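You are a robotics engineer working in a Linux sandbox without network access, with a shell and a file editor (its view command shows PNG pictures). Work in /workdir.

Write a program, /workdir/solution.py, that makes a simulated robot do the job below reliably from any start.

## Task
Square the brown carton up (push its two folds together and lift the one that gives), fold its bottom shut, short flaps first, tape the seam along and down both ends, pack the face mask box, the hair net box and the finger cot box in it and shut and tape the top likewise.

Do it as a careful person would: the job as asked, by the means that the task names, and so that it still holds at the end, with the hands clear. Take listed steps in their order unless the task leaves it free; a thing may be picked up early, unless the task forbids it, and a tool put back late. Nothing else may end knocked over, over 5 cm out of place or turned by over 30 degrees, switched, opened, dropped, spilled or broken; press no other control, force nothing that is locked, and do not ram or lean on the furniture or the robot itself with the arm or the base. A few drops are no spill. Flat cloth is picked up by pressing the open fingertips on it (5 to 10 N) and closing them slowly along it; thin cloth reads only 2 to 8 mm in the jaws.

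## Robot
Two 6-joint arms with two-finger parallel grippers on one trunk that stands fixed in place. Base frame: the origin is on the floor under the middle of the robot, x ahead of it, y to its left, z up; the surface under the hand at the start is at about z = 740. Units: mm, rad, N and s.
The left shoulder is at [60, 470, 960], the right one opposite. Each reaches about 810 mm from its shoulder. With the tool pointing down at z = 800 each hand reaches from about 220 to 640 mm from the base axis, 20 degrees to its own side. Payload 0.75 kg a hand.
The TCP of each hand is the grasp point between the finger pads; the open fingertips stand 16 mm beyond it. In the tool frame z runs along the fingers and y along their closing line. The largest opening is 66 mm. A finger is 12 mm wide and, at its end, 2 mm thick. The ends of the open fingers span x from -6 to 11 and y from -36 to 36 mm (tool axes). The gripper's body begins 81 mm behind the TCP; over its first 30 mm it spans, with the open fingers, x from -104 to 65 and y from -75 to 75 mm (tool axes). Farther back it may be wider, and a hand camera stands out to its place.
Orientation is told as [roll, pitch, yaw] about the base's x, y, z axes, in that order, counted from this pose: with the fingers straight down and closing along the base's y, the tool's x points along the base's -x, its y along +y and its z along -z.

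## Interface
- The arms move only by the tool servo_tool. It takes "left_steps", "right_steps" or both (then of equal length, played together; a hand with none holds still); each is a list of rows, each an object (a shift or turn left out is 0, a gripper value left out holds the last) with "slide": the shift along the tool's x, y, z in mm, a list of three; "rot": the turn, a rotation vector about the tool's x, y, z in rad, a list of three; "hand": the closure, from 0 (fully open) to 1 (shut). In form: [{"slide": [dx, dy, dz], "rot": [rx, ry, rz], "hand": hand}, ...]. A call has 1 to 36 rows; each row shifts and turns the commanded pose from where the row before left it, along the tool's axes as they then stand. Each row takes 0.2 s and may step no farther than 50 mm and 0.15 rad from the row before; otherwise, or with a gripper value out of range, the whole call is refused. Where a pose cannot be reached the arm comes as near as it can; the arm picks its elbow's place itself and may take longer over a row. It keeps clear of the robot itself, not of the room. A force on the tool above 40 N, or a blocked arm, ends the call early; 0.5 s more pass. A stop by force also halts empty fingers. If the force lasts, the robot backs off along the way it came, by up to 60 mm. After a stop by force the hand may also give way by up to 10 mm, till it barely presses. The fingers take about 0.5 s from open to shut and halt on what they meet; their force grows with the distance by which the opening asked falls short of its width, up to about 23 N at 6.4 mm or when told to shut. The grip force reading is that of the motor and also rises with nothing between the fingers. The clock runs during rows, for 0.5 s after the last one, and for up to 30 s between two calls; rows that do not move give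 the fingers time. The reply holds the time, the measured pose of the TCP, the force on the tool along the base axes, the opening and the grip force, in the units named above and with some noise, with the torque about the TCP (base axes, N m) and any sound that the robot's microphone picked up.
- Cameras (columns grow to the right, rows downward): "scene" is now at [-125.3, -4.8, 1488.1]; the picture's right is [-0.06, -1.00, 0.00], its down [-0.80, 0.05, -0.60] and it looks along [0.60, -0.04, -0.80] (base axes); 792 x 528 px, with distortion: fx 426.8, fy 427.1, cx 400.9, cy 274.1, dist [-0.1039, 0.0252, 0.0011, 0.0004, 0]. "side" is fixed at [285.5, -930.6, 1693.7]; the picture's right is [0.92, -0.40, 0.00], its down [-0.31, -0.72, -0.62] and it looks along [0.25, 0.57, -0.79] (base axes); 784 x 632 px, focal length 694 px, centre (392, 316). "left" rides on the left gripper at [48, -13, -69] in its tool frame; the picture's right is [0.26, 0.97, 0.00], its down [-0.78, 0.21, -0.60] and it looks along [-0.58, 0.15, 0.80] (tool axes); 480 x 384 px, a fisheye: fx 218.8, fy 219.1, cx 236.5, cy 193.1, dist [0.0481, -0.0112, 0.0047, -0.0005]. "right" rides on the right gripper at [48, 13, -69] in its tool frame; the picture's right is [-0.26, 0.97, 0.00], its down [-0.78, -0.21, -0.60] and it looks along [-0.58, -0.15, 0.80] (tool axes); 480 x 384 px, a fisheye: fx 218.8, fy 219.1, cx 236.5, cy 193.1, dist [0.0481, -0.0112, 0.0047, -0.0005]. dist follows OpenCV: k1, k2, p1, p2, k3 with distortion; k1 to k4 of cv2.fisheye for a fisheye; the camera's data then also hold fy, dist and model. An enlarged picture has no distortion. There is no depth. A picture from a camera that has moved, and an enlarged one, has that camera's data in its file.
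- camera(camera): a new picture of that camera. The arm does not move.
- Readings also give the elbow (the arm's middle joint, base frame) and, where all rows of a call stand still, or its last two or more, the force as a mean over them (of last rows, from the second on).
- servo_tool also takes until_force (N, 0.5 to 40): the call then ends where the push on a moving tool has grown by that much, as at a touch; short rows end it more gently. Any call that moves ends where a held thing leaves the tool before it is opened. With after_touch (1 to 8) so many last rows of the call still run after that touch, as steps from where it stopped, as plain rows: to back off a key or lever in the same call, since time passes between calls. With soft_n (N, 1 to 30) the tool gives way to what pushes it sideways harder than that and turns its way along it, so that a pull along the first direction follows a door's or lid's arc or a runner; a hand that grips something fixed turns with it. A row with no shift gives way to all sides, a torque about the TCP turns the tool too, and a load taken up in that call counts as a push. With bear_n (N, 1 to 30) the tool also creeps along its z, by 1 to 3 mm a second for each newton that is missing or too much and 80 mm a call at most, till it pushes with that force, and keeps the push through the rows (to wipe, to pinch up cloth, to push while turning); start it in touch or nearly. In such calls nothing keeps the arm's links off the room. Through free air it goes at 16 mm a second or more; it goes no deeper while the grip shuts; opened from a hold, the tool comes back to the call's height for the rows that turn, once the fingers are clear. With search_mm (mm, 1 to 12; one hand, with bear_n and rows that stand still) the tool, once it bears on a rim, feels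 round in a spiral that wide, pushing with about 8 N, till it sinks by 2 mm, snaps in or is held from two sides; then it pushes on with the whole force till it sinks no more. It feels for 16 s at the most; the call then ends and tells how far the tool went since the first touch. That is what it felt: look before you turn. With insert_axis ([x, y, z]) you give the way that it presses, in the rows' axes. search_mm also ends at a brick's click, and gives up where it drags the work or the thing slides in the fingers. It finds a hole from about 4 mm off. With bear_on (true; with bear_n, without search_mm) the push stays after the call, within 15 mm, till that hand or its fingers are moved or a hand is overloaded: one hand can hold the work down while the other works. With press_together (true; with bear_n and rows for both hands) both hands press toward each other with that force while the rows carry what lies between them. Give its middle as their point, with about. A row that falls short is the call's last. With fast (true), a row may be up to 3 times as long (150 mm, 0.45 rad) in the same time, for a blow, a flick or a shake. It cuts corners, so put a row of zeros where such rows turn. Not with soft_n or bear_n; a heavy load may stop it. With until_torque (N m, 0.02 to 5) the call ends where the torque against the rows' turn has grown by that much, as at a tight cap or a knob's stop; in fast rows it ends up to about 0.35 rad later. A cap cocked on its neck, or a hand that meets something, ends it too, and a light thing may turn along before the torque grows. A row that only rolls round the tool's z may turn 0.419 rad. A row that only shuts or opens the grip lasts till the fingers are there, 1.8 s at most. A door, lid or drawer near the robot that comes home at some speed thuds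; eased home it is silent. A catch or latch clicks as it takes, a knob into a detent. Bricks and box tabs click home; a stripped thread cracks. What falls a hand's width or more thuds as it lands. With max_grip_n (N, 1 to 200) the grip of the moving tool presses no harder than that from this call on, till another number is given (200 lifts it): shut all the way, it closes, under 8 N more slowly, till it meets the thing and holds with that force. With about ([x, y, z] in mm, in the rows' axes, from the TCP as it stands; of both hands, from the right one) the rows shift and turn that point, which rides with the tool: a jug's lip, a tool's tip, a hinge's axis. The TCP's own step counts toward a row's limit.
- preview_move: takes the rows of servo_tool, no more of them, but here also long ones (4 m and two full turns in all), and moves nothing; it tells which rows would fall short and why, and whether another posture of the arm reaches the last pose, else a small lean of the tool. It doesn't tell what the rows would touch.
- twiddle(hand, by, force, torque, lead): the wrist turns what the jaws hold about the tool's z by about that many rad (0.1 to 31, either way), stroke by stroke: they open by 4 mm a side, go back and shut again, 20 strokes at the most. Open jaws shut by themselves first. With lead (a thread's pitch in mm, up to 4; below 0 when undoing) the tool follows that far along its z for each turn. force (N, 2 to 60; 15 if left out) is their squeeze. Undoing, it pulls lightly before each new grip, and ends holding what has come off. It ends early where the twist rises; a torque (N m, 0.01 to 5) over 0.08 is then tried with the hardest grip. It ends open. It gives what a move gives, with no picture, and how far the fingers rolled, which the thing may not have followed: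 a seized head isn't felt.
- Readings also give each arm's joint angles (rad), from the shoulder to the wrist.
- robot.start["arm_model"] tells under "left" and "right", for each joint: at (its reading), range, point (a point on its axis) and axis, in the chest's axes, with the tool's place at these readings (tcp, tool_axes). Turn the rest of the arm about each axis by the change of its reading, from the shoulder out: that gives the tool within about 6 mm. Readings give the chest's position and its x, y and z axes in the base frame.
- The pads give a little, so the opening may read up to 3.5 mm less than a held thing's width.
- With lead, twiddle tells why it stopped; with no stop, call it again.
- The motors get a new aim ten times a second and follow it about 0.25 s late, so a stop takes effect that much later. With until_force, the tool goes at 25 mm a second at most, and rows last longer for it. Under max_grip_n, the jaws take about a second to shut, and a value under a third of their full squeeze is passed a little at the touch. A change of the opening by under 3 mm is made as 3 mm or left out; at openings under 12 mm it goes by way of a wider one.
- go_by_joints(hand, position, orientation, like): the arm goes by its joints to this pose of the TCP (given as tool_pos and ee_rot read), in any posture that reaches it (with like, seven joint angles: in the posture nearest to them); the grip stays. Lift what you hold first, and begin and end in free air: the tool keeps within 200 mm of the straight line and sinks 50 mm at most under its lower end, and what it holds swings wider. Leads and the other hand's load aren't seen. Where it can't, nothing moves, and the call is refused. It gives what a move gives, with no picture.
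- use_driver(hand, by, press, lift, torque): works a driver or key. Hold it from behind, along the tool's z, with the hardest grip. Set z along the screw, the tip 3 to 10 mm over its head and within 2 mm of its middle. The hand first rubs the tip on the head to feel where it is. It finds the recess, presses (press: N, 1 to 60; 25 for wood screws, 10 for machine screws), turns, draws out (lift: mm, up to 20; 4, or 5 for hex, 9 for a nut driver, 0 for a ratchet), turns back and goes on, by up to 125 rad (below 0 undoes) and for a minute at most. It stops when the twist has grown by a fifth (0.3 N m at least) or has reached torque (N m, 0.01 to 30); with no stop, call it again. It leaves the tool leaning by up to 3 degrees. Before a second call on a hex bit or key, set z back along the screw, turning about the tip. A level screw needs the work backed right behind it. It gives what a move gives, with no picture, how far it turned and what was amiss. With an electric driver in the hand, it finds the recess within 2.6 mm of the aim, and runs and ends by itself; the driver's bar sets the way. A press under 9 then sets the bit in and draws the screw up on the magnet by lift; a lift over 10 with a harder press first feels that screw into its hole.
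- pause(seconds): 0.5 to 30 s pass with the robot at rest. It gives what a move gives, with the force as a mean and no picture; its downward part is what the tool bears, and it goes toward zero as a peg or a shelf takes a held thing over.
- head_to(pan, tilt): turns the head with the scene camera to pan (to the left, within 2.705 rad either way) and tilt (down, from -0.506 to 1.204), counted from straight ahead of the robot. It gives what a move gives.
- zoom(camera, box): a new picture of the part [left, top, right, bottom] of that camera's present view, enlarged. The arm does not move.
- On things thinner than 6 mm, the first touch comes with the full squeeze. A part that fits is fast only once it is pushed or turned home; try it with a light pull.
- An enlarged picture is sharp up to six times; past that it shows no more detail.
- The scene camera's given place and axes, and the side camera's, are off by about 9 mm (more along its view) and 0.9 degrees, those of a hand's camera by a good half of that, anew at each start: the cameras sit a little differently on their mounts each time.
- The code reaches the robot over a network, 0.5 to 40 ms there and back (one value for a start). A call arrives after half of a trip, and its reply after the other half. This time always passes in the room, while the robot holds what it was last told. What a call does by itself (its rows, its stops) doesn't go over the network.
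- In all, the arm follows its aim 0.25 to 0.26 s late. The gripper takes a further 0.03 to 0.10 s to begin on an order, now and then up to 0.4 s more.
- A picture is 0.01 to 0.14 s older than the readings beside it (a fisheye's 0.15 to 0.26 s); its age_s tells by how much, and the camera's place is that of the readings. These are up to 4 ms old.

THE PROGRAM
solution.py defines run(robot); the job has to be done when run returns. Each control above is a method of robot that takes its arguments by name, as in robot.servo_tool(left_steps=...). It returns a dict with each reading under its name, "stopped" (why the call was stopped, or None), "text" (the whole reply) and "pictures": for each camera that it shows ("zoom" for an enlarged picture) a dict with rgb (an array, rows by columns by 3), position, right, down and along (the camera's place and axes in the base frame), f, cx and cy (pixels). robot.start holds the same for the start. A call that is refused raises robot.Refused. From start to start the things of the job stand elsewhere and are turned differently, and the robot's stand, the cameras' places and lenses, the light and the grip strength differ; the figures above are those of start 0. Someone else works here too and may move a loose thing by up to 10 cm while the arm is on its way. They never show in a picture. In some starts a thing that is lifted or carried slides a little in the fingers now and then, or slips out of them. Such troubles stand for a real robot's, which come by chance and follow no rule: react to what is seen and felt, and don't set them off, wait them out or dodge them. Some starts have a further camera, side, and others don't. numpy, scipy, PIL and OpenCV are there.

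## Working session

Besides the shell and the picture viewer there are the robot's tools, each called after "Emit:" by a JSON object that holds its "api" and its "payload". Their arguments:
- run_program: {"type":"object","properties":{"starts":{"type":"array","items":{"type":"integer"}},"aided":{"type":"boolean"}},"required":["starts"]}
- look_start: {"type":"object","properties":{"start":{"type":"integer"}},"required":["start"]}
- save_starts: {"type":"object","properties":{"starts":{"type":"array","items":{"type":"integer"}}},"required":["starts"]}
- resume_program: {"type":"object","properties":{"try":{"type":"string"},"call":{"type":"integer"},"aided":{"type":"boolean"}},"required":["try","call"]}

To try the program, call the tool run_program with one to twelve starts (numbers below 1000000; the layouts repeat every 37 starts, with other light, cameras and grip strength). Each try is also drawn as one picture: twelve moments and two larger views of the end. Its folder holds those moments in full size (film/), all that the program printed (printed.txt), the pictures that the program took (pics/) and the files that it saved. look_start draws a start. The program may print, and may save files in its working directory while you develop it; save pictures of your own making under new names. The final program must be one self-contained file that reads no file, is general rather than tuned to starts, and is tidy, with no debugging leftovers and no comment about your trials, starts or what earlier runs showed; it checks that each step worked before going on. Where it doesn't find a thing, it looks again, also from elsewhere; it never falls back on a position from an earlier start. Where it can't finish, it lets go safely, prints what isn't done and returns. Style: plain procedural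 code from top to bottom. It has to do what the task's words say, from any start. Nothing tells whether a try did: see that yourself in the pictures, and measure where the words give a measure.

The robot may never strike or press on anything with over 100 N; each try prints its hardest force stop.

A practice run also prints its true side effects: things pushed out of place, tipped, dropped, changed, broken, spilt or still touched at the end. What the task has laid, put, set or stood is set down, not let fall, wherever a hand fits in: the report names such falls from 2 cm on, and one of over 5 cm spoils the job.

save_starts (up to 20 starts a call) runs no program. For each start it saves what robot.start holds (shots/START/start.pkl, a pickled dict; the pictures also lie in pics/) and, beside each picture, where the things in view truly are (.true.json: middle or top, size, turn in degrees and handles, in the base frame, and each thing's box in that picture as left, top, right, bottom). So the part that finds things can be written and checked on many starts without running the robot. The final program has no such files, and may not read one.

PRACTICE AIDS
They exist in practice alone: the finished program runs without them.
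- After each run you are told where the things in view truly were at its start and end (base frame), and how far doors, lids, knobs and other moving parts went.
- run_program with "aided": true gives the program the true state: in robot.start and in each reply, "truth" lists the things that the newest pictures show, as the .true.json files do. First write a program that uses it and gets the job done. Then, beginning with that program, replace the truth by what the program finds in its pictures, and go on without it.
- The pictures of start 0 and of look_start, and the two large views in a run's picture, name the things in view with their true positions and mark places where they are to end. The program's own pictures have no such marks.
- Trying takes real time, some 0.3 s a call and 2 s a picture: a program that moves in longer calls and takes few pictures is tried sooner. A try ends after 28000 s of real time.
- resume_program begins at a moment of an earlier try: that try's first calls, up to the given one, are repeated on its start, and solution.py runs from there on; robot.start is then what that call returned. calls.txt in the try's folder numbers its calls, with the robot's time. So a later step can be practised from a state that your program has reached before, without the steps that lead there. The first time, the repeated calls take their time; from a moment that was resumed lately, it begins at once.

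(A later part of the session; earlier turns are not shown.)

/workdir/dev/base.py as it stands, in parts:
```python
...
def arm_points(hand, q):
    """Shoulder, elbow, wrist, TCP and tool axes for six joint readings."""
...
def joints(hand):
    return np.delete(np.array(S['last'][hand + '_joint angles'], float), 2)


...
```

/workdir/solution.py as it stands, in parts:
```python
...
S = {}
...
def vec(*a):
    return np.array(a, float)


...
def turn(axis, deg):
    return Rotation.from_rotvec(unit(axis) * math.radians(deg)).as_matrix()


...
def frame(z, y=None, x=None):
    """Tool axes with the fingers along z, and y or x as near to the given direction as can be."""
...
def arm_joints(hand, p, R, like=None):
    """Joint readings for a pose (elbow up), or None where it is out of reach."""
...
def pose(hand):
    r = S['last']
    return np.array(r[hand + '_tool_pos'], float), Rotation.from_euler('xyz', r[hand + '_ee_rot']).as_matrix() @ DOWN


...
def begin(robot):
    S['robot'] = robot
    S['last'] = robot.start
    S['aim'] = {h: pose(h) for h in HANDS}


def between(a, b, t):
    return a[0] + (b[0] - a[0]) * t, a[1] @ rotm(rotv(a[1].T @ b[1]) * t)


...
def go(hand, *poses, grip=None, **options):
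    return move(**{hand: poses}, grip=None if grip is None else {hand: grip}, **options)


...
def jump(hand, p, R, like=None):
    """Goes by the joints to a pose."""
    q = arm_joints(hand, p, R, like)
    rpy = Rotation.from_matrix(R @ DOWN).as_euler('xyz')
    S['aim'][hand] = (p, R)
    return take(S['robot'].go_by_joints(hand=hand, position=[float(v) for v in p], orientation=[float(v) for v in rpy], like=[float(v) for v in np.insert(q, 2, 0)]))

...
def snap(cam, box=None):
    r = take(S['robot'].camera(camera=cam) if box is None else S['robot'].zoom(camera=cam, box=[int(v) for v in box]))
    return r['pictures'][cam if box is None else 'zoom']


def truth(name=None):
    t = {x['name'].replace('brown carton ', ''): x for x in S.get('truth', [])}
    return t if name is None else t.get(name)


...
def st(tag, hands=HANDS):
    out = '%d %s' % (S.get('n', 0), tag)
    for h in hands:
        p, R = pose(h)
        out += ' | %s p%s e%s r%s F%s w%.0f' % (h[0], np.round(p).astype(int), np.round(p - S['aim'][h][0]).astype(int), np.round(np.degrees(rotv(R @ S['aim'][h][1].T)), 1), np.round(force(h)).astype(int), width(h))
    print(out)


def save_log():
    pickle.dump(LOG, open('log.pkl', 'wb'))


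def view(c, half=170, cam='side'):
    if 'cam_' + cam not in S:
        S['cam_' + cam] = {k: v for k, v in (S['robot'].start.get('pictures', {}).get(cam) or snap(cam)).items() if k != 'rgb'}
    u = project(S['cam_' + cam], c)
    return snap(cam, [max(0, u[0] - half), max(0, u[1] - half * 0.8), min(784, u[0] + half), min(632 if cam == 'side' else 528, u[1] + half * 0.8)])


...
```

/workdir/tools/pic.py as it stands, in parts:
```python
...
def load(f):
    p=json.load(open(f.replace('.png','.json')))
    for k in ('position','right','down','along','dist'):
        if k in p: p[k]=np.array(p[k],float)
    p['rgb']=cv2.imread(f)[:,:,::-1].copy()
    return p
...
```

```bash
cd /workdir; cat dev/base.py; cat dev/dbg.py; cat mk.sh; cat tools/res.py; cat tools/pic.py; cat tools/mont.py; cat dev/e5.py
```

```text
import math
import numpy as np
import cv2
from scipy.spatial.transform import Rotation
from scipy.optimize import least_squares

S = {}
HANDS = ('left', 'right')
DOWN = np.diag([-1.0, 1.0, -1.0])
X, Y, Z = np.eye(3)
SIDE = {'left': 1.0, 'right': -1.0}
LIMITS = np.array([[-3.054, 3.054], [-1.815, 1.221], [0.035, 3.106], [-3.054, 3.054], [-1.832, 2.199], [-3.054, 3.054]])


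def vec(*a):
    return np.array(a, float)


def unit(v):
    v = np.asarray(v, float)
    return v / np.linalg.norm(v)


def turn(axis, deg):
    return Rotation.from_rotvec(unit(axis) * math.radians(deg)).as_matrix()


def rotm(v):
    return Rotation.from_rotvec(v).as_matrix()


def rotv(R):
    return Rotation.from_matrix(R).as_rotvec()


def frame(z, y=None, x=None):
    """Tool axes with the fingers along z, and y or x as near to the given direction as can be."""
    z = unit(z)
    if y is not None:
        x = unit(np.cross(y, z))
    else:
        x = unit(x - z * np.dot(x, z))
    return np.column_stack([x, np.cross(z, x), z])


def arm_points(hand, q):
    """Shoulder, elbow, wrist, TCP and tool axes for six joint readings."""
    s = -SIDE[hand]
    sh = vec(60, 470 * SIDE[hand], 960)
    R = rotm(Z * s * q[0]) @ rotm(Y * q[1])
    el = sh + R @ vec(59.55, 0, 300)
    R = R @ rotm(Y * (q[2] - math.pi / 2))
    wr = el + R @ vec(300, 0, 0)
    R = R @ rotm(X * s * q[3]) @ rotm(Y * q[4]) @ rotm(X * s * q[5])
    T = np.column_stack([-R[:, 2], R[:, 1], R[:, 0]])
    return sh, el, wr, wr + 199.8 * T[:, 2], T


def arm_joints(hand, p, R, like=None):
    """Joint readings for a pose (elbow up), or None where it is out of reach."""
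    s = -SIDE[hand]
    w = p - 199.8 * R[:, 2] - vec(60, 470 * SIDE[hand], 960)
    az, r = math.atan2(w[1], w[0]), math.hypot(w[0], w[1])
    d, a = np.linalg.norm(w), 305.85
    if not 60 < d < a + 300:
        return None
    lean = math.atan2(r, w[2]) - math.acos((a * a + d * d - 300 ** 2) / (2 * a * d))
    bend = math.pi - math.acos((a * a + 300 ** 2 - d * d) / (2 * a * 300))
    q1, q2 = lean - 0.19595, bend + 0.19595
    M = (rotm(Z * az) @ rotm(Y * (q1 + q2 - math.pi / 2))).T @ np.column_stack([R[:, 2], R[:, 1], -R[:, 0]])
    both = []
    for k in (1, -1):
        q4 = k * math.acos(np.clip(M[0, 0], -1, 1))
        both.append(vec(s * az, q1, q2, s * math.atan2(k * M[1, 0], -k * M[2, 0]), q4, s * math.atan2(k * M[0, 1], k * M[0, 2])))
    if like is None:
        return both[0]
    return min(both, key=lambda q: np.abs(q - like).sum())


def take(reply):
    if 'left_tool_pos' in reply:
        S['last'] = reply
    log_reply(reply)
    return reply


def pose(hand):
    r = S['last']
    return np.array(r[hand + '_tool_pos'], float), Rotation.from_euler('xyz', r[hand + '_ee_rot']).as_matrix() @ DOWN


def joints(hand):
    return np.delete(np.array(S['last'][hand + '_joint angles'], float), 2)


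def force(hand):
    r = S['last']
    return np.array(r.get(hand + '_mean force', r[hand + '_wrist_force']), float)


def width(hand):
    return S['last'][hand + '_grip_width']


def begin(robot):
    S['robot'] = robot
    S['last'] = robot.start
    S['aim'] = {h: pose(h) for h in HANDS}


def between(a, b, t):
    return a[0] + (b[0] - a[0]) * t, a[1] @ rotm(rotv(a[1].T @ b[1]) * t)


def rows_needed(a, b, step, spin):
    return max(1, math.ceil(max(np.linalg.norm(b[0] - a[0]) / step, np.linalg.norm(rotv(a[1].T @ b[1])) / spin) - 1e-6))


def move(left=None, right=None, step=40, spin=0.14, grip=None, rest=0, **options):
    """Takes the hands through lists of poses (p, R), in step with each other."""
    ways = {h: list(w) for h, w in (('left', left), ('right', right)) if w is not None}
    legs = max(len(w) for w in ways.values())
    at = {h: S['aim'][h] for h in ways}
    dense = {h: [] for h in ways}
    for k in range(legs):
        to = {h: w[min(k, len(w) - 1)] for h, w in ways.items()}
        n = max(rows_needed(at[h], to[h], step, spin) for h in ways)
        for h in ways:
            dense[h] += [between(at[h], to[h], (i + 1) / n) for i in range(n)]
        at = to
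    for h in ways:
        dense[h] += [dense[h][-1]] * rest
    total = len(next(iter(dense.values())))
    size = math.ceil(total / math.ceil(total / 36))
    for first in range(0, total, size):
        steps = {}
        for h in ways:
            p, R = S['aim'][h]
            rows = []
            for p2, R2 in dense[h][first:first + size]:
                rows.append({'slide': [float(v) for v in R.T @ (p2 - p)], 'rot': [float(v) for v in rotv(R.T @ R2)]})
                p, R = p2, R2
            if grip and h in grip and first == 0:
                rows[0]['hand'] = float(np.clip(1 - grip[h] / 66, 0, 1))
            steps[h + '_steps'] = rows
            S['aim'][h] = (p, R)
        reply = take(S['robot'].servo_tool(**steps, **options))
        if reply['stopped']:
            for h in ways:
                S['aim'][h] = pose(h)
            return reply['stopped']
    return None


def go(hand, *poses, grip=None, **options):
    return move(**{hand: poses}, grip=None if grip is None else {hand: grip}, **options)


def jaws(hand, opening, **options):
    return go(hand, S['aim'][hand], grip=opening, **options)


def project(pic, P):
    """Pixels of base-frame points in a picture."""
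    d = (np.asarray(P, float) - pic['position']) @ np.array([pic['right'], pic['down'], pic['along']]).T
    k = pic.get('dist')
    if pic.get('model') == 'fisheye':
        r = np.hypot(d[..., 0], d[..., 1]) + 1e-9
        t = np.arctan2(r, d[..., 2])
        s = t * (1 + k[0] * t ** 2 + k[1] * t ** 4 + k[2] * t ** 6 + k[3] * t ** 8) / r
        x, y = d[..., 0] * s, d[..., 1] * s
    else:
        x, y = d[..., 0] / d[..., 2], d[..., 1] / d[..., 2]
        if k is not None:
            r2 = x * x + y * y
            s = 1 + k[0] * r2 + k[1] * r2 ** 2 + k[4] * r2 ** 3
            x, y = x * s + 2 * k[2] * x * y + k[3] * (r2 + 2 * x * x), y * s + k[2] * (r2 + 2 * y * y) + 2 * k[3] * x * y
    return np.stack([pic['cx'] + pic['f'] * x, pic['cy'] + pic.get('fy', pic['f']) * y], -1)


def rays(pic, uv):
    """Unit directions, in the base frame, of pixels."""
    uv = np.asarray(uv, float)
    flat = uv.reshape(-1, 1, 2)
    K = np.array([[pic['f'], 0, pic['cx']], [0, pic.get('fy', pic['f']), pic['cy']], [0, 0, 1]])
    if pic.get('model') == 'fisheye':
        xy = cv2.fisheye.undistortPoints(flat, K, np.array(pic['dist'], float))
    else:
        xy = cv2.undistortPoints(flat, K, np.array(pic.get('dist', np.zeros(5)), float))
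    d = np.column_stack([xy.reshape(-1, 2), np.ones(len(flat))]) @ np.array([pic['right'], pic['down'], pic['along']])
    return (d / np.linalg.norm(d, axis=1, keepdims=True)).reshape(uv.shape[:-1] + (3,))


def on_level(pic, uv, z):
    d = rays(pic, uv)
    return pic['position'] + d * ((z - pic['position'][2]) / d[..., 2:])


def jacobian(hand, q):
    p, R = arm_points(hand, q)[3:]
    J = np.zeros((6, 6))
    for i in range(6):
        p2, R2 = arm_points(hand, q + 1e-5 * np.eye(6)[i])[3:]
        J[:3, i], J[3:, i] = (p2 - p) / 1e-5, rotv(R2 @ R.T) / 1e-5
    return J


def jump(hand, p, R, like=None):
    """Goes by the joints to a pose."""
    q = arm_joints(hand, p, R, like)
    rpy = Rotation.from_matrix(R @ DOWN).as_euler('xyz')
    S['aim'][hand] = (p, R)
    return take(S['robot'].go_by_joints(hand=hand, position=[float(v) for v in p], orientation=[float(v) for v in rpy], like=[float(v) for v in np.insert(q, 2, 0)]))

import pickle, os
LOG = []


def log_reply(r):
    S['n'] = S.get('n', 0) + 1
    LOG.append(({k: v for k, v in r.items() if k != 'pictures'}, dict(S['aim']), pickle.dumps({k: v for k, v in S.items() if k not in ('robot', 'last', 'pics')})))
    S['truth'] = r.get('truth', [])
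    if r.get('stopped'):
        print('STOP', S['n'], r['stopped'])
    for k in r:
        if 'sound' in k or 'short' in k:
            print('NOTE', S['n'], k, r[k])


def snap(cam, box=None):
    r = take(S['robot'].camera(camera=cam) if box is None else S['robot'].zoom(camera=cam, box=[int(v) for v in box]))
    return r['pictures'][cam if box is None else 'zoom']


def truth(name=None):
    t = {x['name'].replace('brown carton ', ''): x for x in S.get('truth', [])}
    return t if name is None else t.get(name)


def angles():
    t = truth()
    return ' '.join('%s=%.0f' % (''.join(w[0] for w in n.split()[:2]), x['now']) for n, x in t.items() if 'now' in x)


def st(tag, hands=HANDS):
    out = '%d %s' % (S.get('n', 0), tag)
    for h in hands:
        p, R = pose(h)
        out += ' | %s p%s e%s r%s F%s w%.0f' % (h[0], np.round(p).astype(int), np.round(p - S['aim'][h][0]).astype(int), np.round(np.degrees(rotv(R @ S['aim'][h][1].T)), 1), np.round(force(h)).astype(int), width(h))
    print(out)


def save_log():
    pickle.dump(LOG, open('log.pkl', 'wb'))


def view(c, half=170, cam='side'):
    if 'cam_' + cam not in S:
        S['cam_' + cam] = {k: v for k, v in (S['robot'].start.get('pictures', {}).get(cam) or snap(cam)).items() if k != 'rgb'}
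    u = project(S['cam_' + cam], c)
    return snap(cam, [max(0, u[0] - half), max(0, u[1] - half * 0.8), min(784, u[0] + half), min(632 if cam == 'side' else 528, u[1] + half * 0.8)])


def tip(p, R, off=(2.5, 0, 16)):
    return np.asarray(p, float) - R @ np.array(off, float), R


def restore(robot):
    import base64
    S.update(pickle.loads(base64.b64decode(STATE)))
    S['robot'], S['last'] = robot, robot.start
    if 'left_tool_pos' not in robot.start:
        S['last'] = pickle.loads(base64.b64decode(LAST))

#!/bin/bash
cd /workdir; cat dev/base.py dev/dbg.py "$@" > solution.py; python3 -m py_compile solution.py
import sys,pickle,base64,subprocess,glob
run,call=sys.argv[1],int(sys.argv[2])
run=glob.glob('/workdir/runs/'+run+'*')[0]
L=pickle.load(open(run+'/log.pkl','rb'))
st=None
for i,l in enumerate(L):
    s=pickle.loads(l[2]) if len(l)>2 else {'aim':l[1],'n':i+1}
    if 'left_tool_pos' in l[0]: last=l[0]
    if s['n']==call: st=s; break
subprocess.run(['/workdir/mk.sh']+sys.argv[3:])
open('/workdir/solution.py','a').write('\nSTATE = %r\nLAST = %r\n'%(base64.b64encode(pickle.dumps(st)),base64.b64encode(pickle.dumps(last))))
print(run.split('/')[-1],call)
import json, cv2, numpy as np, sys
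sys.path.insert(0,'/workdir')
exec(open('/workdir/dev/base.py').read())
def load(f):
    p=json.load(open(f.replace('.png','.json')))
    for k in ('position','right','down','along','dist'):
        if k in p: p[k]=np.array(p[k],float)
    p['rgb']=cv2.imread(f)[:,:,::-1].copy()
    return p
def rect(p,o,u,v,su,sv,res=0.4,grid=20):
    a=np.arange(su[0],su[1],res); b=np.arange(sv[1],sv[0],-res)
    P=np.asarray(o,float)+a[None,:,None]*np.asarray(u,float)+b[:,None,None]*np.asarray(v,float)
    m=project(p,P).astype(np.float32)
    im=cv2.remap(p['rgb'][:,:,::-1].copy(),m[...,0],m[...,1],cv2.INTER_CUBIC)
    if grid:
        ov=im.copy()
        for g in range(int(np.ceil(su[0]/grid))*grid,int(su[1]),grid):
            x=int((g-su[0])/res); cv2.line(ov,(x,0),(x,im.shape[0]),(0,255,0),1); cv2.putText(im,str(g),(x+2,12),0,0.35,(0,255,255),1); cv2.putText(ov,str(g),(x+2,12),0,0.35,(0,255,255),1)
        for g in range(int(np.ceil(sv[0]/grid))*grid,int(sv[1]),grid):
            y=int((sv[1]-g)/res); cv2.line(ov,(0,y),(im.shape[1],y),(0,255,0),1); cv2.putText(im,str(g),(2,y-2),0,0.35,(0,255,255),1); cv2.putText(ov,str(g),(2,y-2),0,0.35,(0,255,255),1)
        im=cv2.addWeighted(im,0.7,ov,0.3,0)
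    return im
import sys, cv2, numpy as np
def mont(files, cols, scale, out, labels=None):
    ims=[]
    for i,f in enumerate(files):
        im=cv2.imread(f) if isinstance(f,str) else f
        if im is None: im=np.zeros((100,100,3),np.uint8)
        im=cv2.resize(im,None,fx=scale,fy=scale,interpolation=cv2.INTER_AREA if scale<1 else cv2.INTER_CUBIC)
        lab=labels[i] if labels else (f if isinstance(f,str) else str(i))
        cv2.putText(im,lab[-40:],(3,14),0,0.45,(0,255,255),1)
        ims.append(im)
    h=max(i.shape[0] for i in ims); w=max(i.shape[1] for i in ims)
    rows=(len(ims)+cols-1)//cols
    M=np.zeros((rows*h,cols*w,3),np.uint8)
    for k,i in enumerate(ims):
        M[(k//cols)*h:(k//cols)*h+i.shape[0],(k%cols)*w:(k%cols)*w+i.shape[1]]=i
    cv2.imwrite(out,M)
if __name__=='__main__':
    mont(sys.argv[4:],int(sys.argv[2]),float(sys.argv[3]),sys.argv[1])
def gun():
    t = truth('red tape gun')
    return t and (t['centre'], t['yaw'], t['tilt'], t['handles'])


def run(robot):
    begin(robot)
    g = vec(326, -567, 769)
    go('right', (g + 120 * Z, DOWN))
    go('right', (g + 40 * Z, DOWN), rest=2); st('above', ['right'])
    snap('right')
    e = pose('right')[0] - S['aim']['right'][0]
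    go('right', (g - e + 0 * Z, DOWN), step=10, rest=2); st('at', ['right'])
    go('right', S['aim']['right'], grip=0, rest=4); st('grip %s' % S['last']['right_grasp_force'], ['right'])
    snap('right'); print(gun())
    go('right', (g - e + 40 * Z, DOWN), step=8, rest=2); st('lift', ['right'])
    snap('right'); print(gun(), S['last']['right_ft_torque'])
    go('right', (g - e + 150 * Z, DOWN), step=15, rest=2); st('lift', ['right'])
    take(robot.pause(seconds=5))
    snap('right'); print(gun(), S['last']['right_ft_torque'])
    view(vec(380, -550, 900), 150)
    save_log()
```

View /workdir/start0/pics/000_side.png

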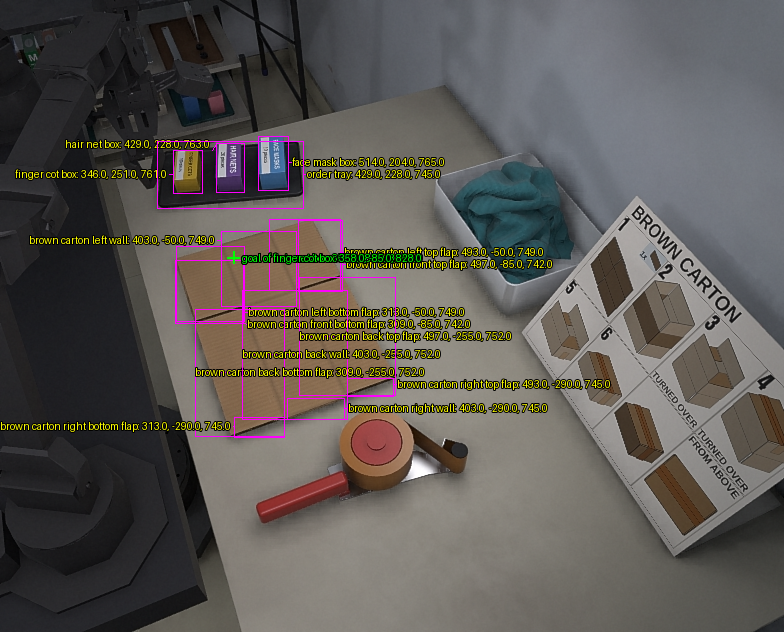

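```bash
cd /workdir; ls runs/018_start9 runs/018_start9/pics runs/018_start9/film; cat runs/018_start9/printed.txt; cat shots/9/pics/*scene*.true.json | head -c 6000
```

```text
runs/018_start9:
calls.txt
film
film.png
log.pkl
pics
printed.txt
solution.py

runs/018_start9/film:
00_0s.png
01_0s.png
02_6s.png
03_6s.png
04_6s.png
05_12s.png
06_12s.png
07_18s.png
08_18s.png
09_18s.png
10_18s.png
11_18s.png

runs/018_start9/pics:
000_left.json
000_left.png
000_right.json
000_right.png
000_scene.json
000_scene.png
000_side.json
000_side.png
003_right.json
003_right.png
007_right.json
007_right.png
009_right.json
009_right.png
014_right.json
014_right.png
015_zoom.json
015_zoom.png
2 above | r p[ 330 -567  809] e[4 0 0] r[ 0.7 -0.8  0. ] F[1 0 2] w66
4 at | r p[ 327 -565  769] e[5 2 1] r[ 0.7 -0.8 -0.5] F[ 1 -1  2] w66
5 grip 32.9 | r p[ 326 -564  769] e[5 3 0] r[ 0.7 -0.6  0. ] F[0 0 5] w22
([375.0, -556.0, 770.0], -8.0, 2, [[280.0, -559.0, 769.0]])
7 lift | r p[ 316 -560  802] e[-5  7 -6] r[1.5 1.5 0.3] F[ 1 -1 -8] w22
([366.0, -550.0, 795.0], -7.0, 10, [[273.0, -555.0, 810.0]]) [-0.06, 0.19, 0.03]
9 lift | r p[ 316 -561  909] e[ -5   6 -10] r[1.6 2.  0.4] F[ 0  1 -8] w22
([363.0, -547.0, 876.0], -4.0, 40, [[290.0, -559.0, 935.0]]) [-0.11, 0.22, -0.03]
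{"time_s": 0.0, "things": [{"name": "brown carton", "centre": [353.0, -135.0, 742.0], "size": [240.0, 101.0, 4.0], "yaw": -90.0, "tilt": 0, "foot_top_z": [740.0, 743.0]}, {"name": "face mask box", "centre": [252.0, 187.0, 765.0], "size": [115.0, 52.0, 42.0], "yaw": 87.0, "tilt": 0, "foot_top_z": [744.0, 786.0], "box": [204, 336, 267, 380]}, {"name": "brown carton inside", "top": [308.0, -135.0, 828.0], "size": [228.0, 158.0], "yaw": -90.0}, {"name": "hair net box", "centre": [340.0, 183.0, 763.0], "size": [105.0, 50.0, 38.0], "yaw": 87.0, "tilt": 0, "foot_top_z": [744.0, 782.0], "box": [208, 303, 261, 341]}, {"name": "finger cot box", "centre": [426.0, 179.0, 761.0], "size": [90.0, 46.0, 34.0], "yaw": 87.0, "tilt": 0, "foot_top_z": [744.0, 778.0], "box": [212, 275, 256, 307]}, {"name": "brown carton back wall", "centre": [353.0, -305.0, 752.0], "moves": "turns", "axis": [-1.0, 0.0, 0.0], "pivot": [353.0, -425.0, 750.0], "now": 178.0, "shut_open": [90.0, 0.0], "box": [383, 239, 488, 296]}, {"name": "brown carton left wall", "centre": [353.0, -100.0, 749.0], "moves": "turns", "axis": [-1.0, 0.0, 0.0], "pivot": [353.0, -185.0, 750.0], "now": 2.0, "shut_open": [90.0, 0.0], "box": [317, 264, 396, 315]}, {"name": "brown carton front top flap", "centre": [447.0, -135.0, 742.0], "handles": [[482.0, -135.0, 742.0]], "moves": "turns", "axis": [0.0, -1.0, 0.0], "pivot": [404.0, -135.0, 742.0], "now": 0.0, "shut_open": [90.0, 0.0], "box": [312, 239, 385, 264]}, {"name": "brown carton back top flap", "centre": [447.0, -305.0, 752.0], "handles": [[482.0, -305.0, 752.0]], "moves": "turns", "axis": [0.0, 1.0, 0.0], "pivot": [404.0, -305.0, 752.0], "now": 0.0, "shut_open": [90.0, 0.0], "box": [375, 217, 470, 262]}, {"name": "brown carton left top flap", "centre": [443.0, -100.0, 749.0],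 "handles": [[478.0, -100.0, 749.0]], "moves": "turns", "axis": [0.0, 1.0, -0.03], "pivot": [400.0, -100.0, 749.0], "now": 0.0, "shut_open": [90.0, 0.0], "box": [311, 238, 383, 282]}, {"name": "brown carton front bottom flap", "centre": [259.0, -135.0, 742.0], "handles": [[224.0, -96.0, 742.0]], "moves": "turns", "axis": [0.0, 1.0, 0.0], "pivot": [302.0, -135.0, 742.0], "now": 0.0, "shut_open": [90.0, 0.0], "box": [349, 297, 409, 344]}, {"name": "brown carton back bottom flap", "centre": [259.0, -305.0, 752.0], "handles": [[224.0, -344.0, 752.0]], "moves": "turns", "axis": [0.0, -1.0, 0.0], "pivot": [302.0, -305.0, 752.0], "now": 0.0, "shut_open": [90.0, 0.0], "box": [398, 269, 503, 325]}, {"name": "brown carton left bottom flap", "centre": [263.0, -100.0, 749.0], "handles": [[228.0, -127.0, 750.0]], "moves": "turns", "axis": [0.0, -1.0, 0.03], "pivot": [306.0, -100.0, 749.0], "now": 0.0, "shut_open": [90.0, 0.0], "box": [326, 294, 407, 348]}, {"name": "order tray", "centre": [340.0, 183.0, 745.0], "size": [170.0, 290.0, 11.0], "yaw": 87.0, "tilt": 0, "foot_top_z": [740.0, 751.0], "box": [196, 268, 280, 389]}, {"name": "red tape gun", "centre": [373.0, -550.0, 769.0], "size": [307.0, 125.0, 58.0], "yaw": 0.0, "tilt": 0, "foot_top_z": [740.0, 798.0], "handles": [[279.0, -567.0, 769.0]], "box": [488, 184, 561, 281]}]}
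```

```bash
cd /workdir
python3 - <<'E'
import json,glob
for s in range(37):
    T={}
    for f in glob.glob(f'shots/{s}/pics/*.true.json'):
        for t in json.load(open(f))['things']: T[t['name']]=t
    g=T['red tape gun']; c=T['brown carton']; tr=T['order tray']; b=T['brown carton back wall']
    print(s,'gun',g['centre'][:2],g['yaw'],'h',g['handles'][0][:2],'| fw',c['centre'][:2],c['yaw'],'bw',b['centre'][:2],'| tray',tr['centre'][:2],tr['yaw'])
E
```

```text
Traceback (most recent call last):
  File "<stdin>", line 6, in <module>
KeyError: 'red tape gun'
```

```bash
cd /workdir; python3 tools/mont.py view/m.png 2 1 runs/018_start9/pics/007_right.png runs/018_start9/pics/014_right.png runs/018_start9/pics/003_right.png; python3 - <<'E'
import cv2
a=cv2.imread('/workdir/view/m.png'); b=cv2.imread('/workdir/runs/018_start9/pics/015_zoom.png')
a[384:,480:]=cv2.resize(b,(480,384),interpolation=cv2.INTER_AREA); cv2.imwrite('/workdir/view/m.png',a)
E
```

```text
(no output)
```

View /workdir/view/m.png

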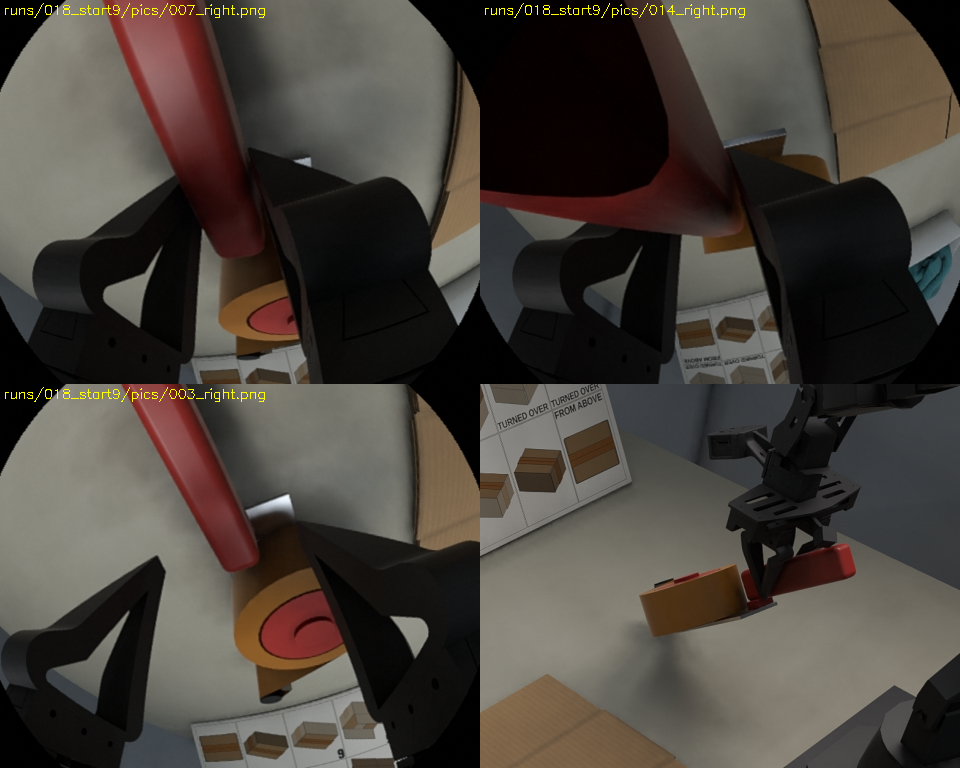

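```bash
cd /workdir; python3 - <<'E'
import json,glob
for s in range(37):
    T={}
    for f in glob.glob(f'shots/{s}/pics/*.true.json'):
        for t in json.load(open(f))['things']: T[t['name']]=t
    g=[v for k,v in T.items() if 'gun' in k]; c=T['brown carton']; tr=T['order tray']; b=T['brown carton back wall']
    g=g[0] if g else None
    I=lambda v:[int(x) for x in v[:2]]
    print(s,(g['name'],I(g['centre']),g['yaw'],I(g['handles'][0])) if g else None,'fw',I(c['centre']),c['yaw'],'bw',I(b['centre']),'tray',I(tr['centre']),tr['yaw'])
E
```

```text
Traceback (most recent call last):
  File "<stdin>", line 6, in <module>
KeyError: 'brown carton'
```

```bash
cd /workdir; ls shots/0/pics shots/1/pics; python3 - <<'E'
import json,glob
for s in range(37):
    T={}
    for f in glob.glob(f'shots/{s}/pics/*.true.json'):
        for t in json.load(open(f))['things']: T[t['name']]=t
    if 'brown carton' not in T or 'red tape gun' not in T: print(s, list(T)); continue
    g=T['red tape gun']; c=T['brown carton']; tr=T['order tray']; b=T['brown carton back wall']
    I=lambda v:[int(x) for x in v[:2]]
    print(s,I(g['centre']),g['yaw'],I(g['handles'][0]),'fw',I(c['centre']),c['yaw'],'bw',I(b['centre']),'tray',I(tr['centre']),tr['yaw'])
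E
```

```text
shots/0/pics:
000_left.json
000_left.png
000_left.true.json
000_right.json
000_right.png
000_right.true.json
000_scene.json
000_scene.png
000_scene.true.json
000_side.json
000_side.png
000_side.true.json

shots/1/pics:
000_left.json
000_left.png
000_left.true.json
000_right.json
000_right.png
000_right.true.json
000_scene.json
000_scene.png
000_scene.true.json
000_side.json
000_side.png
000_side.true.json
0 ['face mask box', 'brown carton inside', 'hair net box', 'finger cot box', 'brown carton left bottom flap', 'brown carton front bottom flap', 'brown carton left wall', 'order tray', 'brown carton back bottom flap', 'brown carton back wall', 'brown carton right bottom flap', 'brown carton left top flap', 'brown carton front top flap', 'brown carton right wall', 'brown carton back top flap', 'brown carton right top flap']
1 [376, -584] -19.0 [282, -571] fw [382, -240] -41.0 bw [510, -352] tray [411, 92] -126.0
2 ['brown carton', 'face mask box', 'brown carton inside', 'hair net box', 'finger cot box', 'order tray', 'brown carton left bottom flap', 'brown carton front bottom flap', 'brown carton left wall', 'brown carton back bottom flap', 'brown carton right bottom flap', 'brown carton left top flap', 'brown carton back wall', 'brown carton front top flap', 'brown carton back top flap']
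3 [320, -487] 25.0 [243, -542] fw [261, -124] -85.0 bw [274, -294] tray [384, 213] 109.0Traceback (most recent call last):
  File "<stdin>", line 7, in <module>
KeyError: 'order tray'
```

```bash
cd /workdir; python3 - <<'E'
import json,glob
for s in range(37):
    T={}
    for f in glob.glob(f'shots/{s}/pics/*.true.json'):
        for t in json.load(open(f))['things']: T[t['name']]=t
    I=lambda v:[int(x) for x in v[:2]]
    o=str(s)
    for n,l in (('red tape gun','gun'),('brown carton left wall','lw'),('brown carton back wall','bw'),('hair net box','hb')):
        t=T.get(n)
        if t: o+=' %s%s'%(l,I(t['centre']))+(' %d'%t['yaw'] if 'yaw' in t else '')
    print(o)
E
```

```text
0 lw[403, -50] bw[403, -255] hb[429, 228] -106
1 gun[376, -584] -19 lw[355, -216] bw[510, -352] hb[411, 92] -126
2 lw[439, -12] bw[455, -216] hb[526, 223] -104
3 gun[320, -487] 25 lw[258, -89] bw[274, -294] hb[384, 213] 109
4 gun[506, -617] 26 lw[534, -167] bw[540, -372] hb[521, 127] -93
5 lw[522, -218] bw[459, -413] hb[480, 58] 93
6 gun[423, -578] -11 lw[359, -138] bw[400, -339] hb[431, 139] 66
7 lw[353, -150] bw[353, -355] hb[447, 94] -101
8 gun[437, -490] 0 lw[421, -72] bw[401, -276] hb[484, 133] -93
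9 gun[373, -550] 0 lw[353, -100] bw[353, -305] hb[340, 183] 87
10 gun[448, -650] 9 lw[397, -256] bw[555, -386] hb[465, 22] 95
11 lw[353, -100] bw[353, -305] hb[440, 151] -90
12 lw[557, -163] bw[512, -363] hb[544, 95] 110
13 lw[441, -138] bw[516, -329] hb[387, 162] -100
14 lw[444, -93] bw[444, -298] hb[460, 156] 106
15 lw[449, -84] bw[490, -285] hb[478, 209] -91
16 gun[427, -616] 10 lw[370, -166] bw[467, -346] hb[387, 93] -106
17 gun[418, -667] 20 lw[379, -231] bw[434, -429] hb[458, 43] -177
18 gun[450, -474] 6 lw[401, -88] bw[443, -289] hb[465, 177] 84
19 lw[495, -161] bw[462, -363] hb[566, 99] -57
20 gun[373, -550] 0 lw[353, -100] bw[353, -305] hb[471, 169] 96
21 lw[458, -23] bw[432, -227] hb[564, 178] 86
22 lw[353, -100] bw[353, -305] hb[406, 176] -107
23 gun[454, -550] 8 lw[472, -151] bw[492, -355] hb[496, 90] 89
24 gun[398, -526] 22 lw[442, -123] bw[451, -328] hb[536, 151] 107
25 lw[293, -92] bw[495, -57] hb[354, 261] 99
26 gun[395, -500] -11 lw[399, -103] bw[461, -298] hb[513, 108] 94
27 lw[364, -140] bw[482, -308] hb[402, 151] 66
28 lw[422, -89] bw[466, -289] hb[528, 201] 90
29 lw[352, -22] bw[311, -223] hb[333, 229] 91
30 lw[355, -28] bw[364, -233] hb[553, 238] 120
31 lw[416, -190] bw[325, -374] hb[435, 84] -76
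32 gun[350, -552] -6 lw[342, -148] bw[305, -349] hb[445, 96] -98
33 gun[523, -600] 0 lw[503, -150] bw[503, -355] hb[503, 75] -90
34 lw[377, -138] bw[371, -343] hb[504, 59] -86
35 lw[320, -36] bw[382, -232] hb[288, 247] 1
36 gun[373, -600] 0 lw[353, -150] bw[353, -355] hb[484, 126] 75
```

```bash
cd /workdir; cat > dev/e6.py <<'E'
TH = math.radians(38)
RG = frame(vec(math.cos(TH), 0, -math.sin(TH)), y=Y)
PG = vec(-140 + 23 * math.cos(TH), -27, -23 * math.sin(TH))
ROLLER = vec(105, -57, 0)


def gunframe(t, a):
    a = math.radians(a)
    u = -Z * math.cos(a) + t * math.sin(a)
    w = np.cross(Z, t)
    return np.column_stack([u, np.cross(w, u), w])


def held(roller, G):
    return roller + G @ (PG - ROLLER), G @ RG


def gun():
    t = truth('red tape gun')
    return t and (t['centre'], t['yaw'], t['tilt'], t['handles'])


def run(robot):
    begin(robot)
    hub = vec(556.5, -590, 769)
    g, R = hub + PG, RG
    go('right', (g + 120 * Z, R))
    go('right', (g + 45 * Z, R), rest=2); st('above', ['right'])
    snap('right')
    e = pose('right')[0] - S['aim']['right'][0]
    go('right', (g - e + 0 * Z, R), step=10, rest=2); st('at', ['right'])
    go('right', S['aim']['right'], grip=0, rest=4); st('grip %s' % S['last']['right_grasp_force'], ['right'])
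    snap('right'); print(gun())
    view(vec(480, -600, 800), 150); print(gun())
    go('right', (g - e + 40 * Z, R), step=8, rest=2); st('lift', ['right'])
    go('right', (g - e + 150 * Z, R), step=15, rest=2); st('lift', ['right'])
    view(vec(480, -600, 900), 150); print(gun(), S['last']['right_ft_torque'])
    G = gunframe(Y, -20)
    go('right', held(vec(503, -420, 850), G), step=20, spin=0.1, rest=2); st('over', ['right'])
    snap('right')
    view(vec(503, -400, 900), 170); print(gun(), S['last']['right_ft_torque'])
    snap('scene')
    save_log()
E
./mk.sh dev/e6.py; python3 - <<'E'
exec(open('/workdir/solution.py').read())
hub = vec(556.5, -590, 769)
print(np.round(arm_joints('right',hub+PG,RG),2), hub+PG)
for y in (-420,-200):
  for a in (-55,-20,0,30,60):
    p,R=held(vec(503,y,765),gunframe(Y,a)); q=arm_joints('right',p,R); print(y,a,p.round(),None if q is None else q.round(2))
E
```

```text
[-0.6   0.6   2.4   2.47  0.79 -3.02] [ 434.62424733 -617.          754.83978607]
-420 -55 [ 517. -251.  920.] [ 0.81  0.64  1.48 -1.14  1.37 -2.22]
-420 -20 [ 517. -371.  988.] [ 0.43  0.11  1.86 -0.78  0.8  -2.38]
-420 0 [ 517. -450.  992.] [ 0.06 -0.01  1.96 -0.07  0.53 -3.03]
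-420 30 [ 517. -559.  946.] [-0.47  0.21  1.92  1.02  0.83  2.2 ]
-420 60 [ 517. -631.  852.] [-0.73  0.71  1.67  1.29  1.28  2.03]
-200 -55 [517. -31. 920.] None
-200 -20 [ 517. -151.  988.] [ 0.84  0.54  1.2  -0.74  1.23 -2.23]
-200 0 [ 517. -230.  992.] [ 0.62  0.23  1.65 -0.54  0.78 -2.22]
-200 30 [ 517. -339.  946.] [0.15 0.1  2.07 1.01 0.36 2.62]
-200 60 [ 517. -411.  852.] [-0.23  0.51  2.13  1.81  0.98  1.77]
```

```bash
cd /workdir; python3 - <<'E'
exec(open('/workdir/solution.py').read())
for az in (135,180,200):
  t=turn(Z,az)@X
  for s in (-90,90):
    q=None; o=[]
    for a in (-55,-20,0,30,60):
      p,R=held(vec(503,-350,765)+s*t,gunframe(t,a)); q=arm_joints('right',p,R,q); o.append(None if q is None else q.round(1))
    print(az,s,*o)
E
```

```text
135 -90 [ 0.7  0.2  2.3 -2.   0.7 -1.9] [ 0.1  0.1  1.9 -2.8 -0.5 -1. ] [-0.1  0.4  1.4 -2.5 -1.  -1.1] None None
135 90 [ 1.3  0.3  2.2 -1.4  1.1 -2. ] [ 0.7 -0.1  2.1 -0.5  0.5 -3. ] [ 0.3 -0.   2.  -2.6 -0.7 -0.9] [-0.1  0.5  1.5 -2.3 -1.2 -1.1] [-0.2  1.1  0.9 -2.1 -1.7 -0.8]
180 -90 [ 0.   0.   2.5  2.1  0.7 -0.6] [0.  0.3 1.6 0.8 1.  1.1] [0.  0.9 0.6 0.7 1.7 1.7] None None
180 90 [ 0.2 -0.7  3.1  2.   0.6 -0.4] [ 0.  -0.3  2.3  0.8  0.9  1. ] [0.  0.1 1.8 0.7 1.3 1.4] [0.  0.9 0.7 0.7 1.9 1.9] None
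200 -90 [-0.2  0.2  2.3  1.5  1.  -0.4] [0.  0.4 1.4 0.8 1.3 0.9] None None None
200 90 [-0.8 -0.2  2.8  1.1  1.3 -0.6] [-0.2 -0.1  2.1  0.8  1.3  0.7] [-0.   0.3  1.6  0.6  1.6  1.1] None None
```

```bash
cd /workdir; python3 - <<'E'
s=open('dev/e6.py').read()
s=s.replace("math.radians(38)","math.radians(48)").replace("y=Y)\nPG","y=-Y)\nPG").replace("PG = vec(-140 + 23 * math.cos(TH), -27, -23 * math.sin(TH))","PG = vec(-125 + 16 * math.cos(TH), -27, -16 * math.sin(TH))")
s=s.replace("go('right', (g + 120 * Z, R))","jump('right', g + 120 * Z, R, like=vec(-.6, .5, 2.4, -.6, -.6, -3))")
s=s.replace("go('right', held(vec(503, -420, 850), G), step=20, spin=0.1, rest=2)","go('right', held(vec(560, -520, 900), turn(Y, 60)), held(vec(520, -470, 870), gunframe(turn(Z, 90) @ Y, 0)), held(vec(503, -420, 850), G), step=20, spin=0.1, rest=2)")
open('dev/e6.py','w').write(s)
E
./mk.sh dev/e6.py; python3 - <<'E'
exec(open('/workdir/solution.py').read())
hub = vec(556.5, -590, 769)
like=vec(-.6, .5, 2.4, -.6, -.6, -3)
for dz in (120,0,150): print(np.round(arm_joints('right',hub+PG+dz*Z,RG,like),2), hub+PG)
W=[(hub+PG+150*Z,RG),held(vec(560, -520, 900), turn(Y, 60)), held(vec(520, -470, 870), gunframe(turn(Z, 90) @ Y, 0)), held(vec(503, -420, 850), gunframe(Y,-20))]
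q=like
for a,b in zip(W,W[1:]):
  for t in (.25,.5,.75,1):
    q=arm_joints('right',*between(a,b,t),q); print(q.round(2))
for y in (-420,-200):
  for a in (-55,-20,0,30,60):
    p,R=held(vec(503,y,765),gunframe(Y,a)); q=arm_joints('right',p,R); print(y,a,p.round(),None if q is None else q.round(2))
E
```

```text
[-0.53  0.11  2.32 -1.73 -0.35 -1.82] [ 442.2060897  -617.          757.10968279]
[-0.53  0.51  2.33 -0.8  -0.49 -2.82] [ 442.2060897  -617.          757.10968279]
[-0.53  0.03  2.29 -2.01 -0.39 -1.52] [ 442.2060897  -617.          757.10968279]
[-0.38 -0.05  2.08 -2.87 -0.69 -0.55]
[-0.24 -0.01  1.81 -3.09 -1.13 -0.26]
[-0.13  0.12  1.49  3.13 -1.58 -0.13]
[-0.05  0.3   1.12  3.13 -2.04 -0.05]
[-0.12  0.48  0.87 -2.92 -2.19  0.35]
[-0.19  0.6   0.7  -2.64 -2.22  0.8 ]
[-0.24  0.63  0.71 -2.42 -2.1   1.19]
[-0.27  0.57  0.86 -2.3  -1.87  1.49]
[-0.22  0.24  1.38 -2.36 -1.37  1.6 ]
[-0.08  0.01  1.7  -2.52 -0.89  1.94]
[ 0.17 -0.1   1.86 -0.03  0.57 -0.33]
[ 0.44 -0.04  1.85 -0.83  0.78  0.72]
-420 -55 [ 515. -258.  915.] [ 0.81  0.57  1.68 -1.33  1.23  1.09]
-420 -20 [ 515. -373.  981.] [ 0.44  0.06  2.03 -1.11  0.62  1.08]
-420 0 [ 515. -450.  984.] [ 0.07 -0.05  2.12 -0.21  0.24  0.25]
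-420 30 [ 515. -556.  940.] [-0.46  0.17  2.08  1.38  0.7  -1.28]
-420 60 [ 515. -625.  849.] [-0.72  0.67  1.85  1.51  1.19 -1.31]
-200 -55 [515. -38. 915.] None
-200 -20 [ 515. -153.  981.] [ 0.87  0.47  1.41 -0.96  1.06  1.12]
-200 0 [ 515. -230.  984.] [ 0.66  0.19  1.81 -0.9   0.63  1.28]
-200 30 [ 515. -336.  940.] [ 0.22  0.1   2.19  2.06  0.19 -1.52]
-200 60 [ 515. -405.  849.] [-0.16  0.51  2.25  2.16  0.99 -1.64]
```

```bash
cd /workdir; cat >> dev/base.py <<'E'

def by_joints(hand, *goals):
    """Poses along straight lines in joint space, from the present aim through the given joint readings."""
    q = arm_joints(hand, *S['aim'][hand], joints(hand))
    way = []
    for goal in goals:
        n = max(1, math.ceil(np.abs(goal - q).max() / 0.07))
        way += [arm_points(hand, q + (goal - q) * (i + 1) / n)[3:] for i in range(n)]
        q = goal
    return way

E
python3 - <<'E'
s=open('dev/e6.py').read()
i=s.index("    go('right', held(vec(560"); j=s.index("; st('over'")
s=s[:i]+"    go('right', *by_joints('right', vec(-.3, -.3, 1.9, -1.0, -.3, -2.0), vec(0.2, -.2, 1.8, -.8, .6, .3), arm_joints('right', *held(vec(503, -420, 850), G))), rest=2)"+s[j:]
s=s.replace("like=vec(-.6, .5, 2.4, -.6, -.6, -3)","like=vec(-0.53,0.11,2.32,-1.73,-0.35,-1.82)")
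open('dev/e6.py','w').write(s)
E
./mk.sh dev/e6.py; python3 - <<'E'
exec(open('/workdir/solution.py').read())
Q=[vec(-0.53,0.03,2.29,-2.01,-0.39,-1.52),vec(-.3, -.3, 1.9, -1.0, -.3, -2.0), vec(0.2, -.2, 1.8, -.8, .6, .3), arm_joints('right', *held(vec(503, -420, 850), gunframe(Y,-20)))]
for a,b in zip(Q,Q[1:]):
  for t in (0,.25,.5,.75):
    p,R=arm_points('right',a+(b-a)*t)[3:]; G=R@RG.T; print(p.round(),(p+G@(ROLLER-PG)).round())
E
```

```text
[ 441. -614.  904.] [ 661. -641.  914.]
[ 490. -610.  989.] [ 699. -645. 1054.]
[ 519. -599. 1084.] [ 705. -639. 1198.]
[ 527. -580. 1184.] [ 679. -628. 1338.]
[ 514. -558. 1282.] [ 626. -615. 1464.]
[ 530. -541. 1259.] [ 650. -696. 1363.]
[ 539. -517. 1232.] [ 645. -711. 1218.]
[ 538. -489. 1203.] [ 612. -654. 1075.]
[ 528. -458. 1174.] [ 567. -544.  973.]
[ 529. -436. 1146.] [ 555. -510.  938.]
[ 527. -414. 1118.] [ 540. -478.  906.]
[ 522. -393. 1092.] [ 522. -448.  877.]
```

Emit:
{"api": "run_program", "payload": {"starts": [33], "aided": true}}

```text
start 33: the program ran to its end; ended at 25 s after 15 calls; force stops 0; side effects: none; picture: runs/019_start33/film.png
truly, at the start (base frame, mm): face mask box middle [591.0, 75.0, 765.0], turned -90.0 degrees; brown carton inside top [458.0, -185.0, 828.0], turned -90.0 degrees; hair net box middle [503.0, 75.0, 763.0], turned -90.0 degrees; finger cot box middle [417.0, 75.0, 761.0], turned -90.0 degrees; brown carton back bottom flap middle [409.0, -355.0, 752.0], turned to 0.0 degrees (shut 90.0, open 0.0); brown carton front bottom flap middle [409.0, -185.0, 742.0], turned to 0.0 degrees (shut 90.0, open 0.0); brown carton left bottom flap middle [413.0, -150.0, 749.0], turned to 0.0 degrees (shut 90.0, open 0.0); brown carton back wall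 middle [503.0, -355.0, 752.0], turned to 178.0 degrees (shut 90.0, open 0.0); brown carton left wall middle [503.0, -150.0, 749.0], turned to 2.0 degrees (shut 90.0, open 0.0); brown carton back top flap middle [597.0, -355.0, 752.0], turned to 0.0 degrees (shut 90.0, open 0.0); brown carton front top flap middle [597.0, -185.0, 742.0], turned to 0.0 degrees (shut 90.0, open 0.0); brown carton left top flap middle [593.0, -150.0, 749.0], turned to 0.0 degrees (shut 90.0, open 0.0); order tray middle [503.0, 75.0, 745.0], turned -90.0 degrees; red tape gun middle [523.0, -600.0, 769.0], turned 0.0 degrees
truly, at the end (base frame, mm): face mask box middle [591.0, 75.0, 765.0], turned -90.0 degrees; brown carton inside top [458.0, -185.0, 828.0], turned -90.0 degrees; hair net box middle [503.0, 75.0, 763.0], turned -90.0 degrees; finger cot box middle [417.0, 75.0, 761.0], turned -90.0 degrees; brown carton back wall middle [503.0, -355.0, 752.0], turned to 178.0 degrees (shut 90.0, open 0.0); brown carton back top flap middle [597.0, -355.0, 752.0], turned to 0.0 degrees (shut 90.0, open 0.0); brown carton back bottom flap middle [409.0, -355.0, 752.0], turned to 0.0 degrees (shut 90.0, open 0.0); brown carton front top flap middle [597.0, -185.0, 742.0], turned to 0.0 degrees (shut 90.0, open 0.0); brown carton left wall middle [503.0, -150.0, 749.0], turned to 2.0 degrees (shut 90.0, open 0.0); brown carton front bottom flap middle [409.0, -185.0, 742.0], turned to 0.0 degrees (shut 90.0, open 0.0); brown carton left top flap middle [593.0, -150.0, 749.0], turned to 0.0 degrees (shut 90.0, open 0.0); red tape gun middle [525.0, -597.0, 769.0], turned -8.0 degrees; brown carton left bottom flap middle [413.0, -150.0, 749.0], turned to 0.0 degrees (shut 90.0, open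 0.0); order tray middle [503.0, 75.0, 745.0], turned -90.0 degrees
truly, parts that move: brown carton back bottom flap turns from 90 (shut) to 0 (open) degrees: 0 at the start, 0 to 0 on the way, 0 at the end; brown carton front bottom flap turns from 90 (shut) to 0 (open) degrees: 0 at the start, 0 to 0 on the way, 0 at the end; brown carton left bottom flap turns from 90 (shut) to 0 (open) degrees: 0 at the start, 0 to 0 on the way, 0 at the end; brown carton back wall turns from 90 (shut) to 0 (open) degrees: 178 at the start, 178 to 178 on the way, 178 at the end; brown carton left wall turns from 90 (shut) to 0 (open) degrees: 2 at the start, 2 to 2 on the way, 2 at the end; brown carton back top flap turns from 90 (shut) to 0 (open) degrees: 0 at the start, 0 to 0 on the way, 0 at the end; brown carton front top flap turns from 90 (shut) to 0 (open) degrees: 0 at the start, 0 to 0 on the way, 0 at the end; brown carton left top flap turns from 90 (shut) to 0 (open) degrees: 0 at the start, 0 to 0 on the way, 0 at the end
2 above | r p[ 441 -614  800] e[-1  3 -2] r[0.1 0.5 0.3] F[1 1 2] w66
4 at | r p[ 458 -624  788] e[15 -5 29] r[-1.9 -4.6  1.1] F[-12   5  36] w66
5 grip 22.6 | r p[ 461 -633  789] e[ 18 -13  30] r[-1.5 -5.3 -0.8] F[-6  1 33] w0
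([543.0, -593.0, 773.0], 3.0, 6, [[451.0, -616.0, 763.0]])
([543.0, -593.0, 773.0], 3.0, 6, [[451.0, -616.0, 763.0]])
8 lift | r p[ 444 -622  796] e[ 1 -2 -3] r[ 0.2  0.2 -0.2] F[ 3 -2  0] w0
9 lift | r p[ 437 -619  895] e[ -6   1 -14] r[ 0.8  1.9 -0.1] F[ 0  0 -3] w0
([525.0, -597.0, 769.0], -8.0, 0, [[430.0, -602.0, 769.0]]) [-0.07, 0.01, -0.03]
12 over | r p[ 515 -373 1062] e[ 0  0 -5] r[-0.2  0.8 -0.1] F[ 1 -1  2] w0
([525.0, -597.0, 769.0], -8.0, 0, [[430.0, -602.0, 769.0]]) [0.06, 0.03, 0.04]
```

```bash
cd /workdir; python3 tools/mont.py view/m.png 2 0.8 runs/019*/pics/0*zoom.png runs/019*/pics/003_right.png
```

```text
(no output)
```

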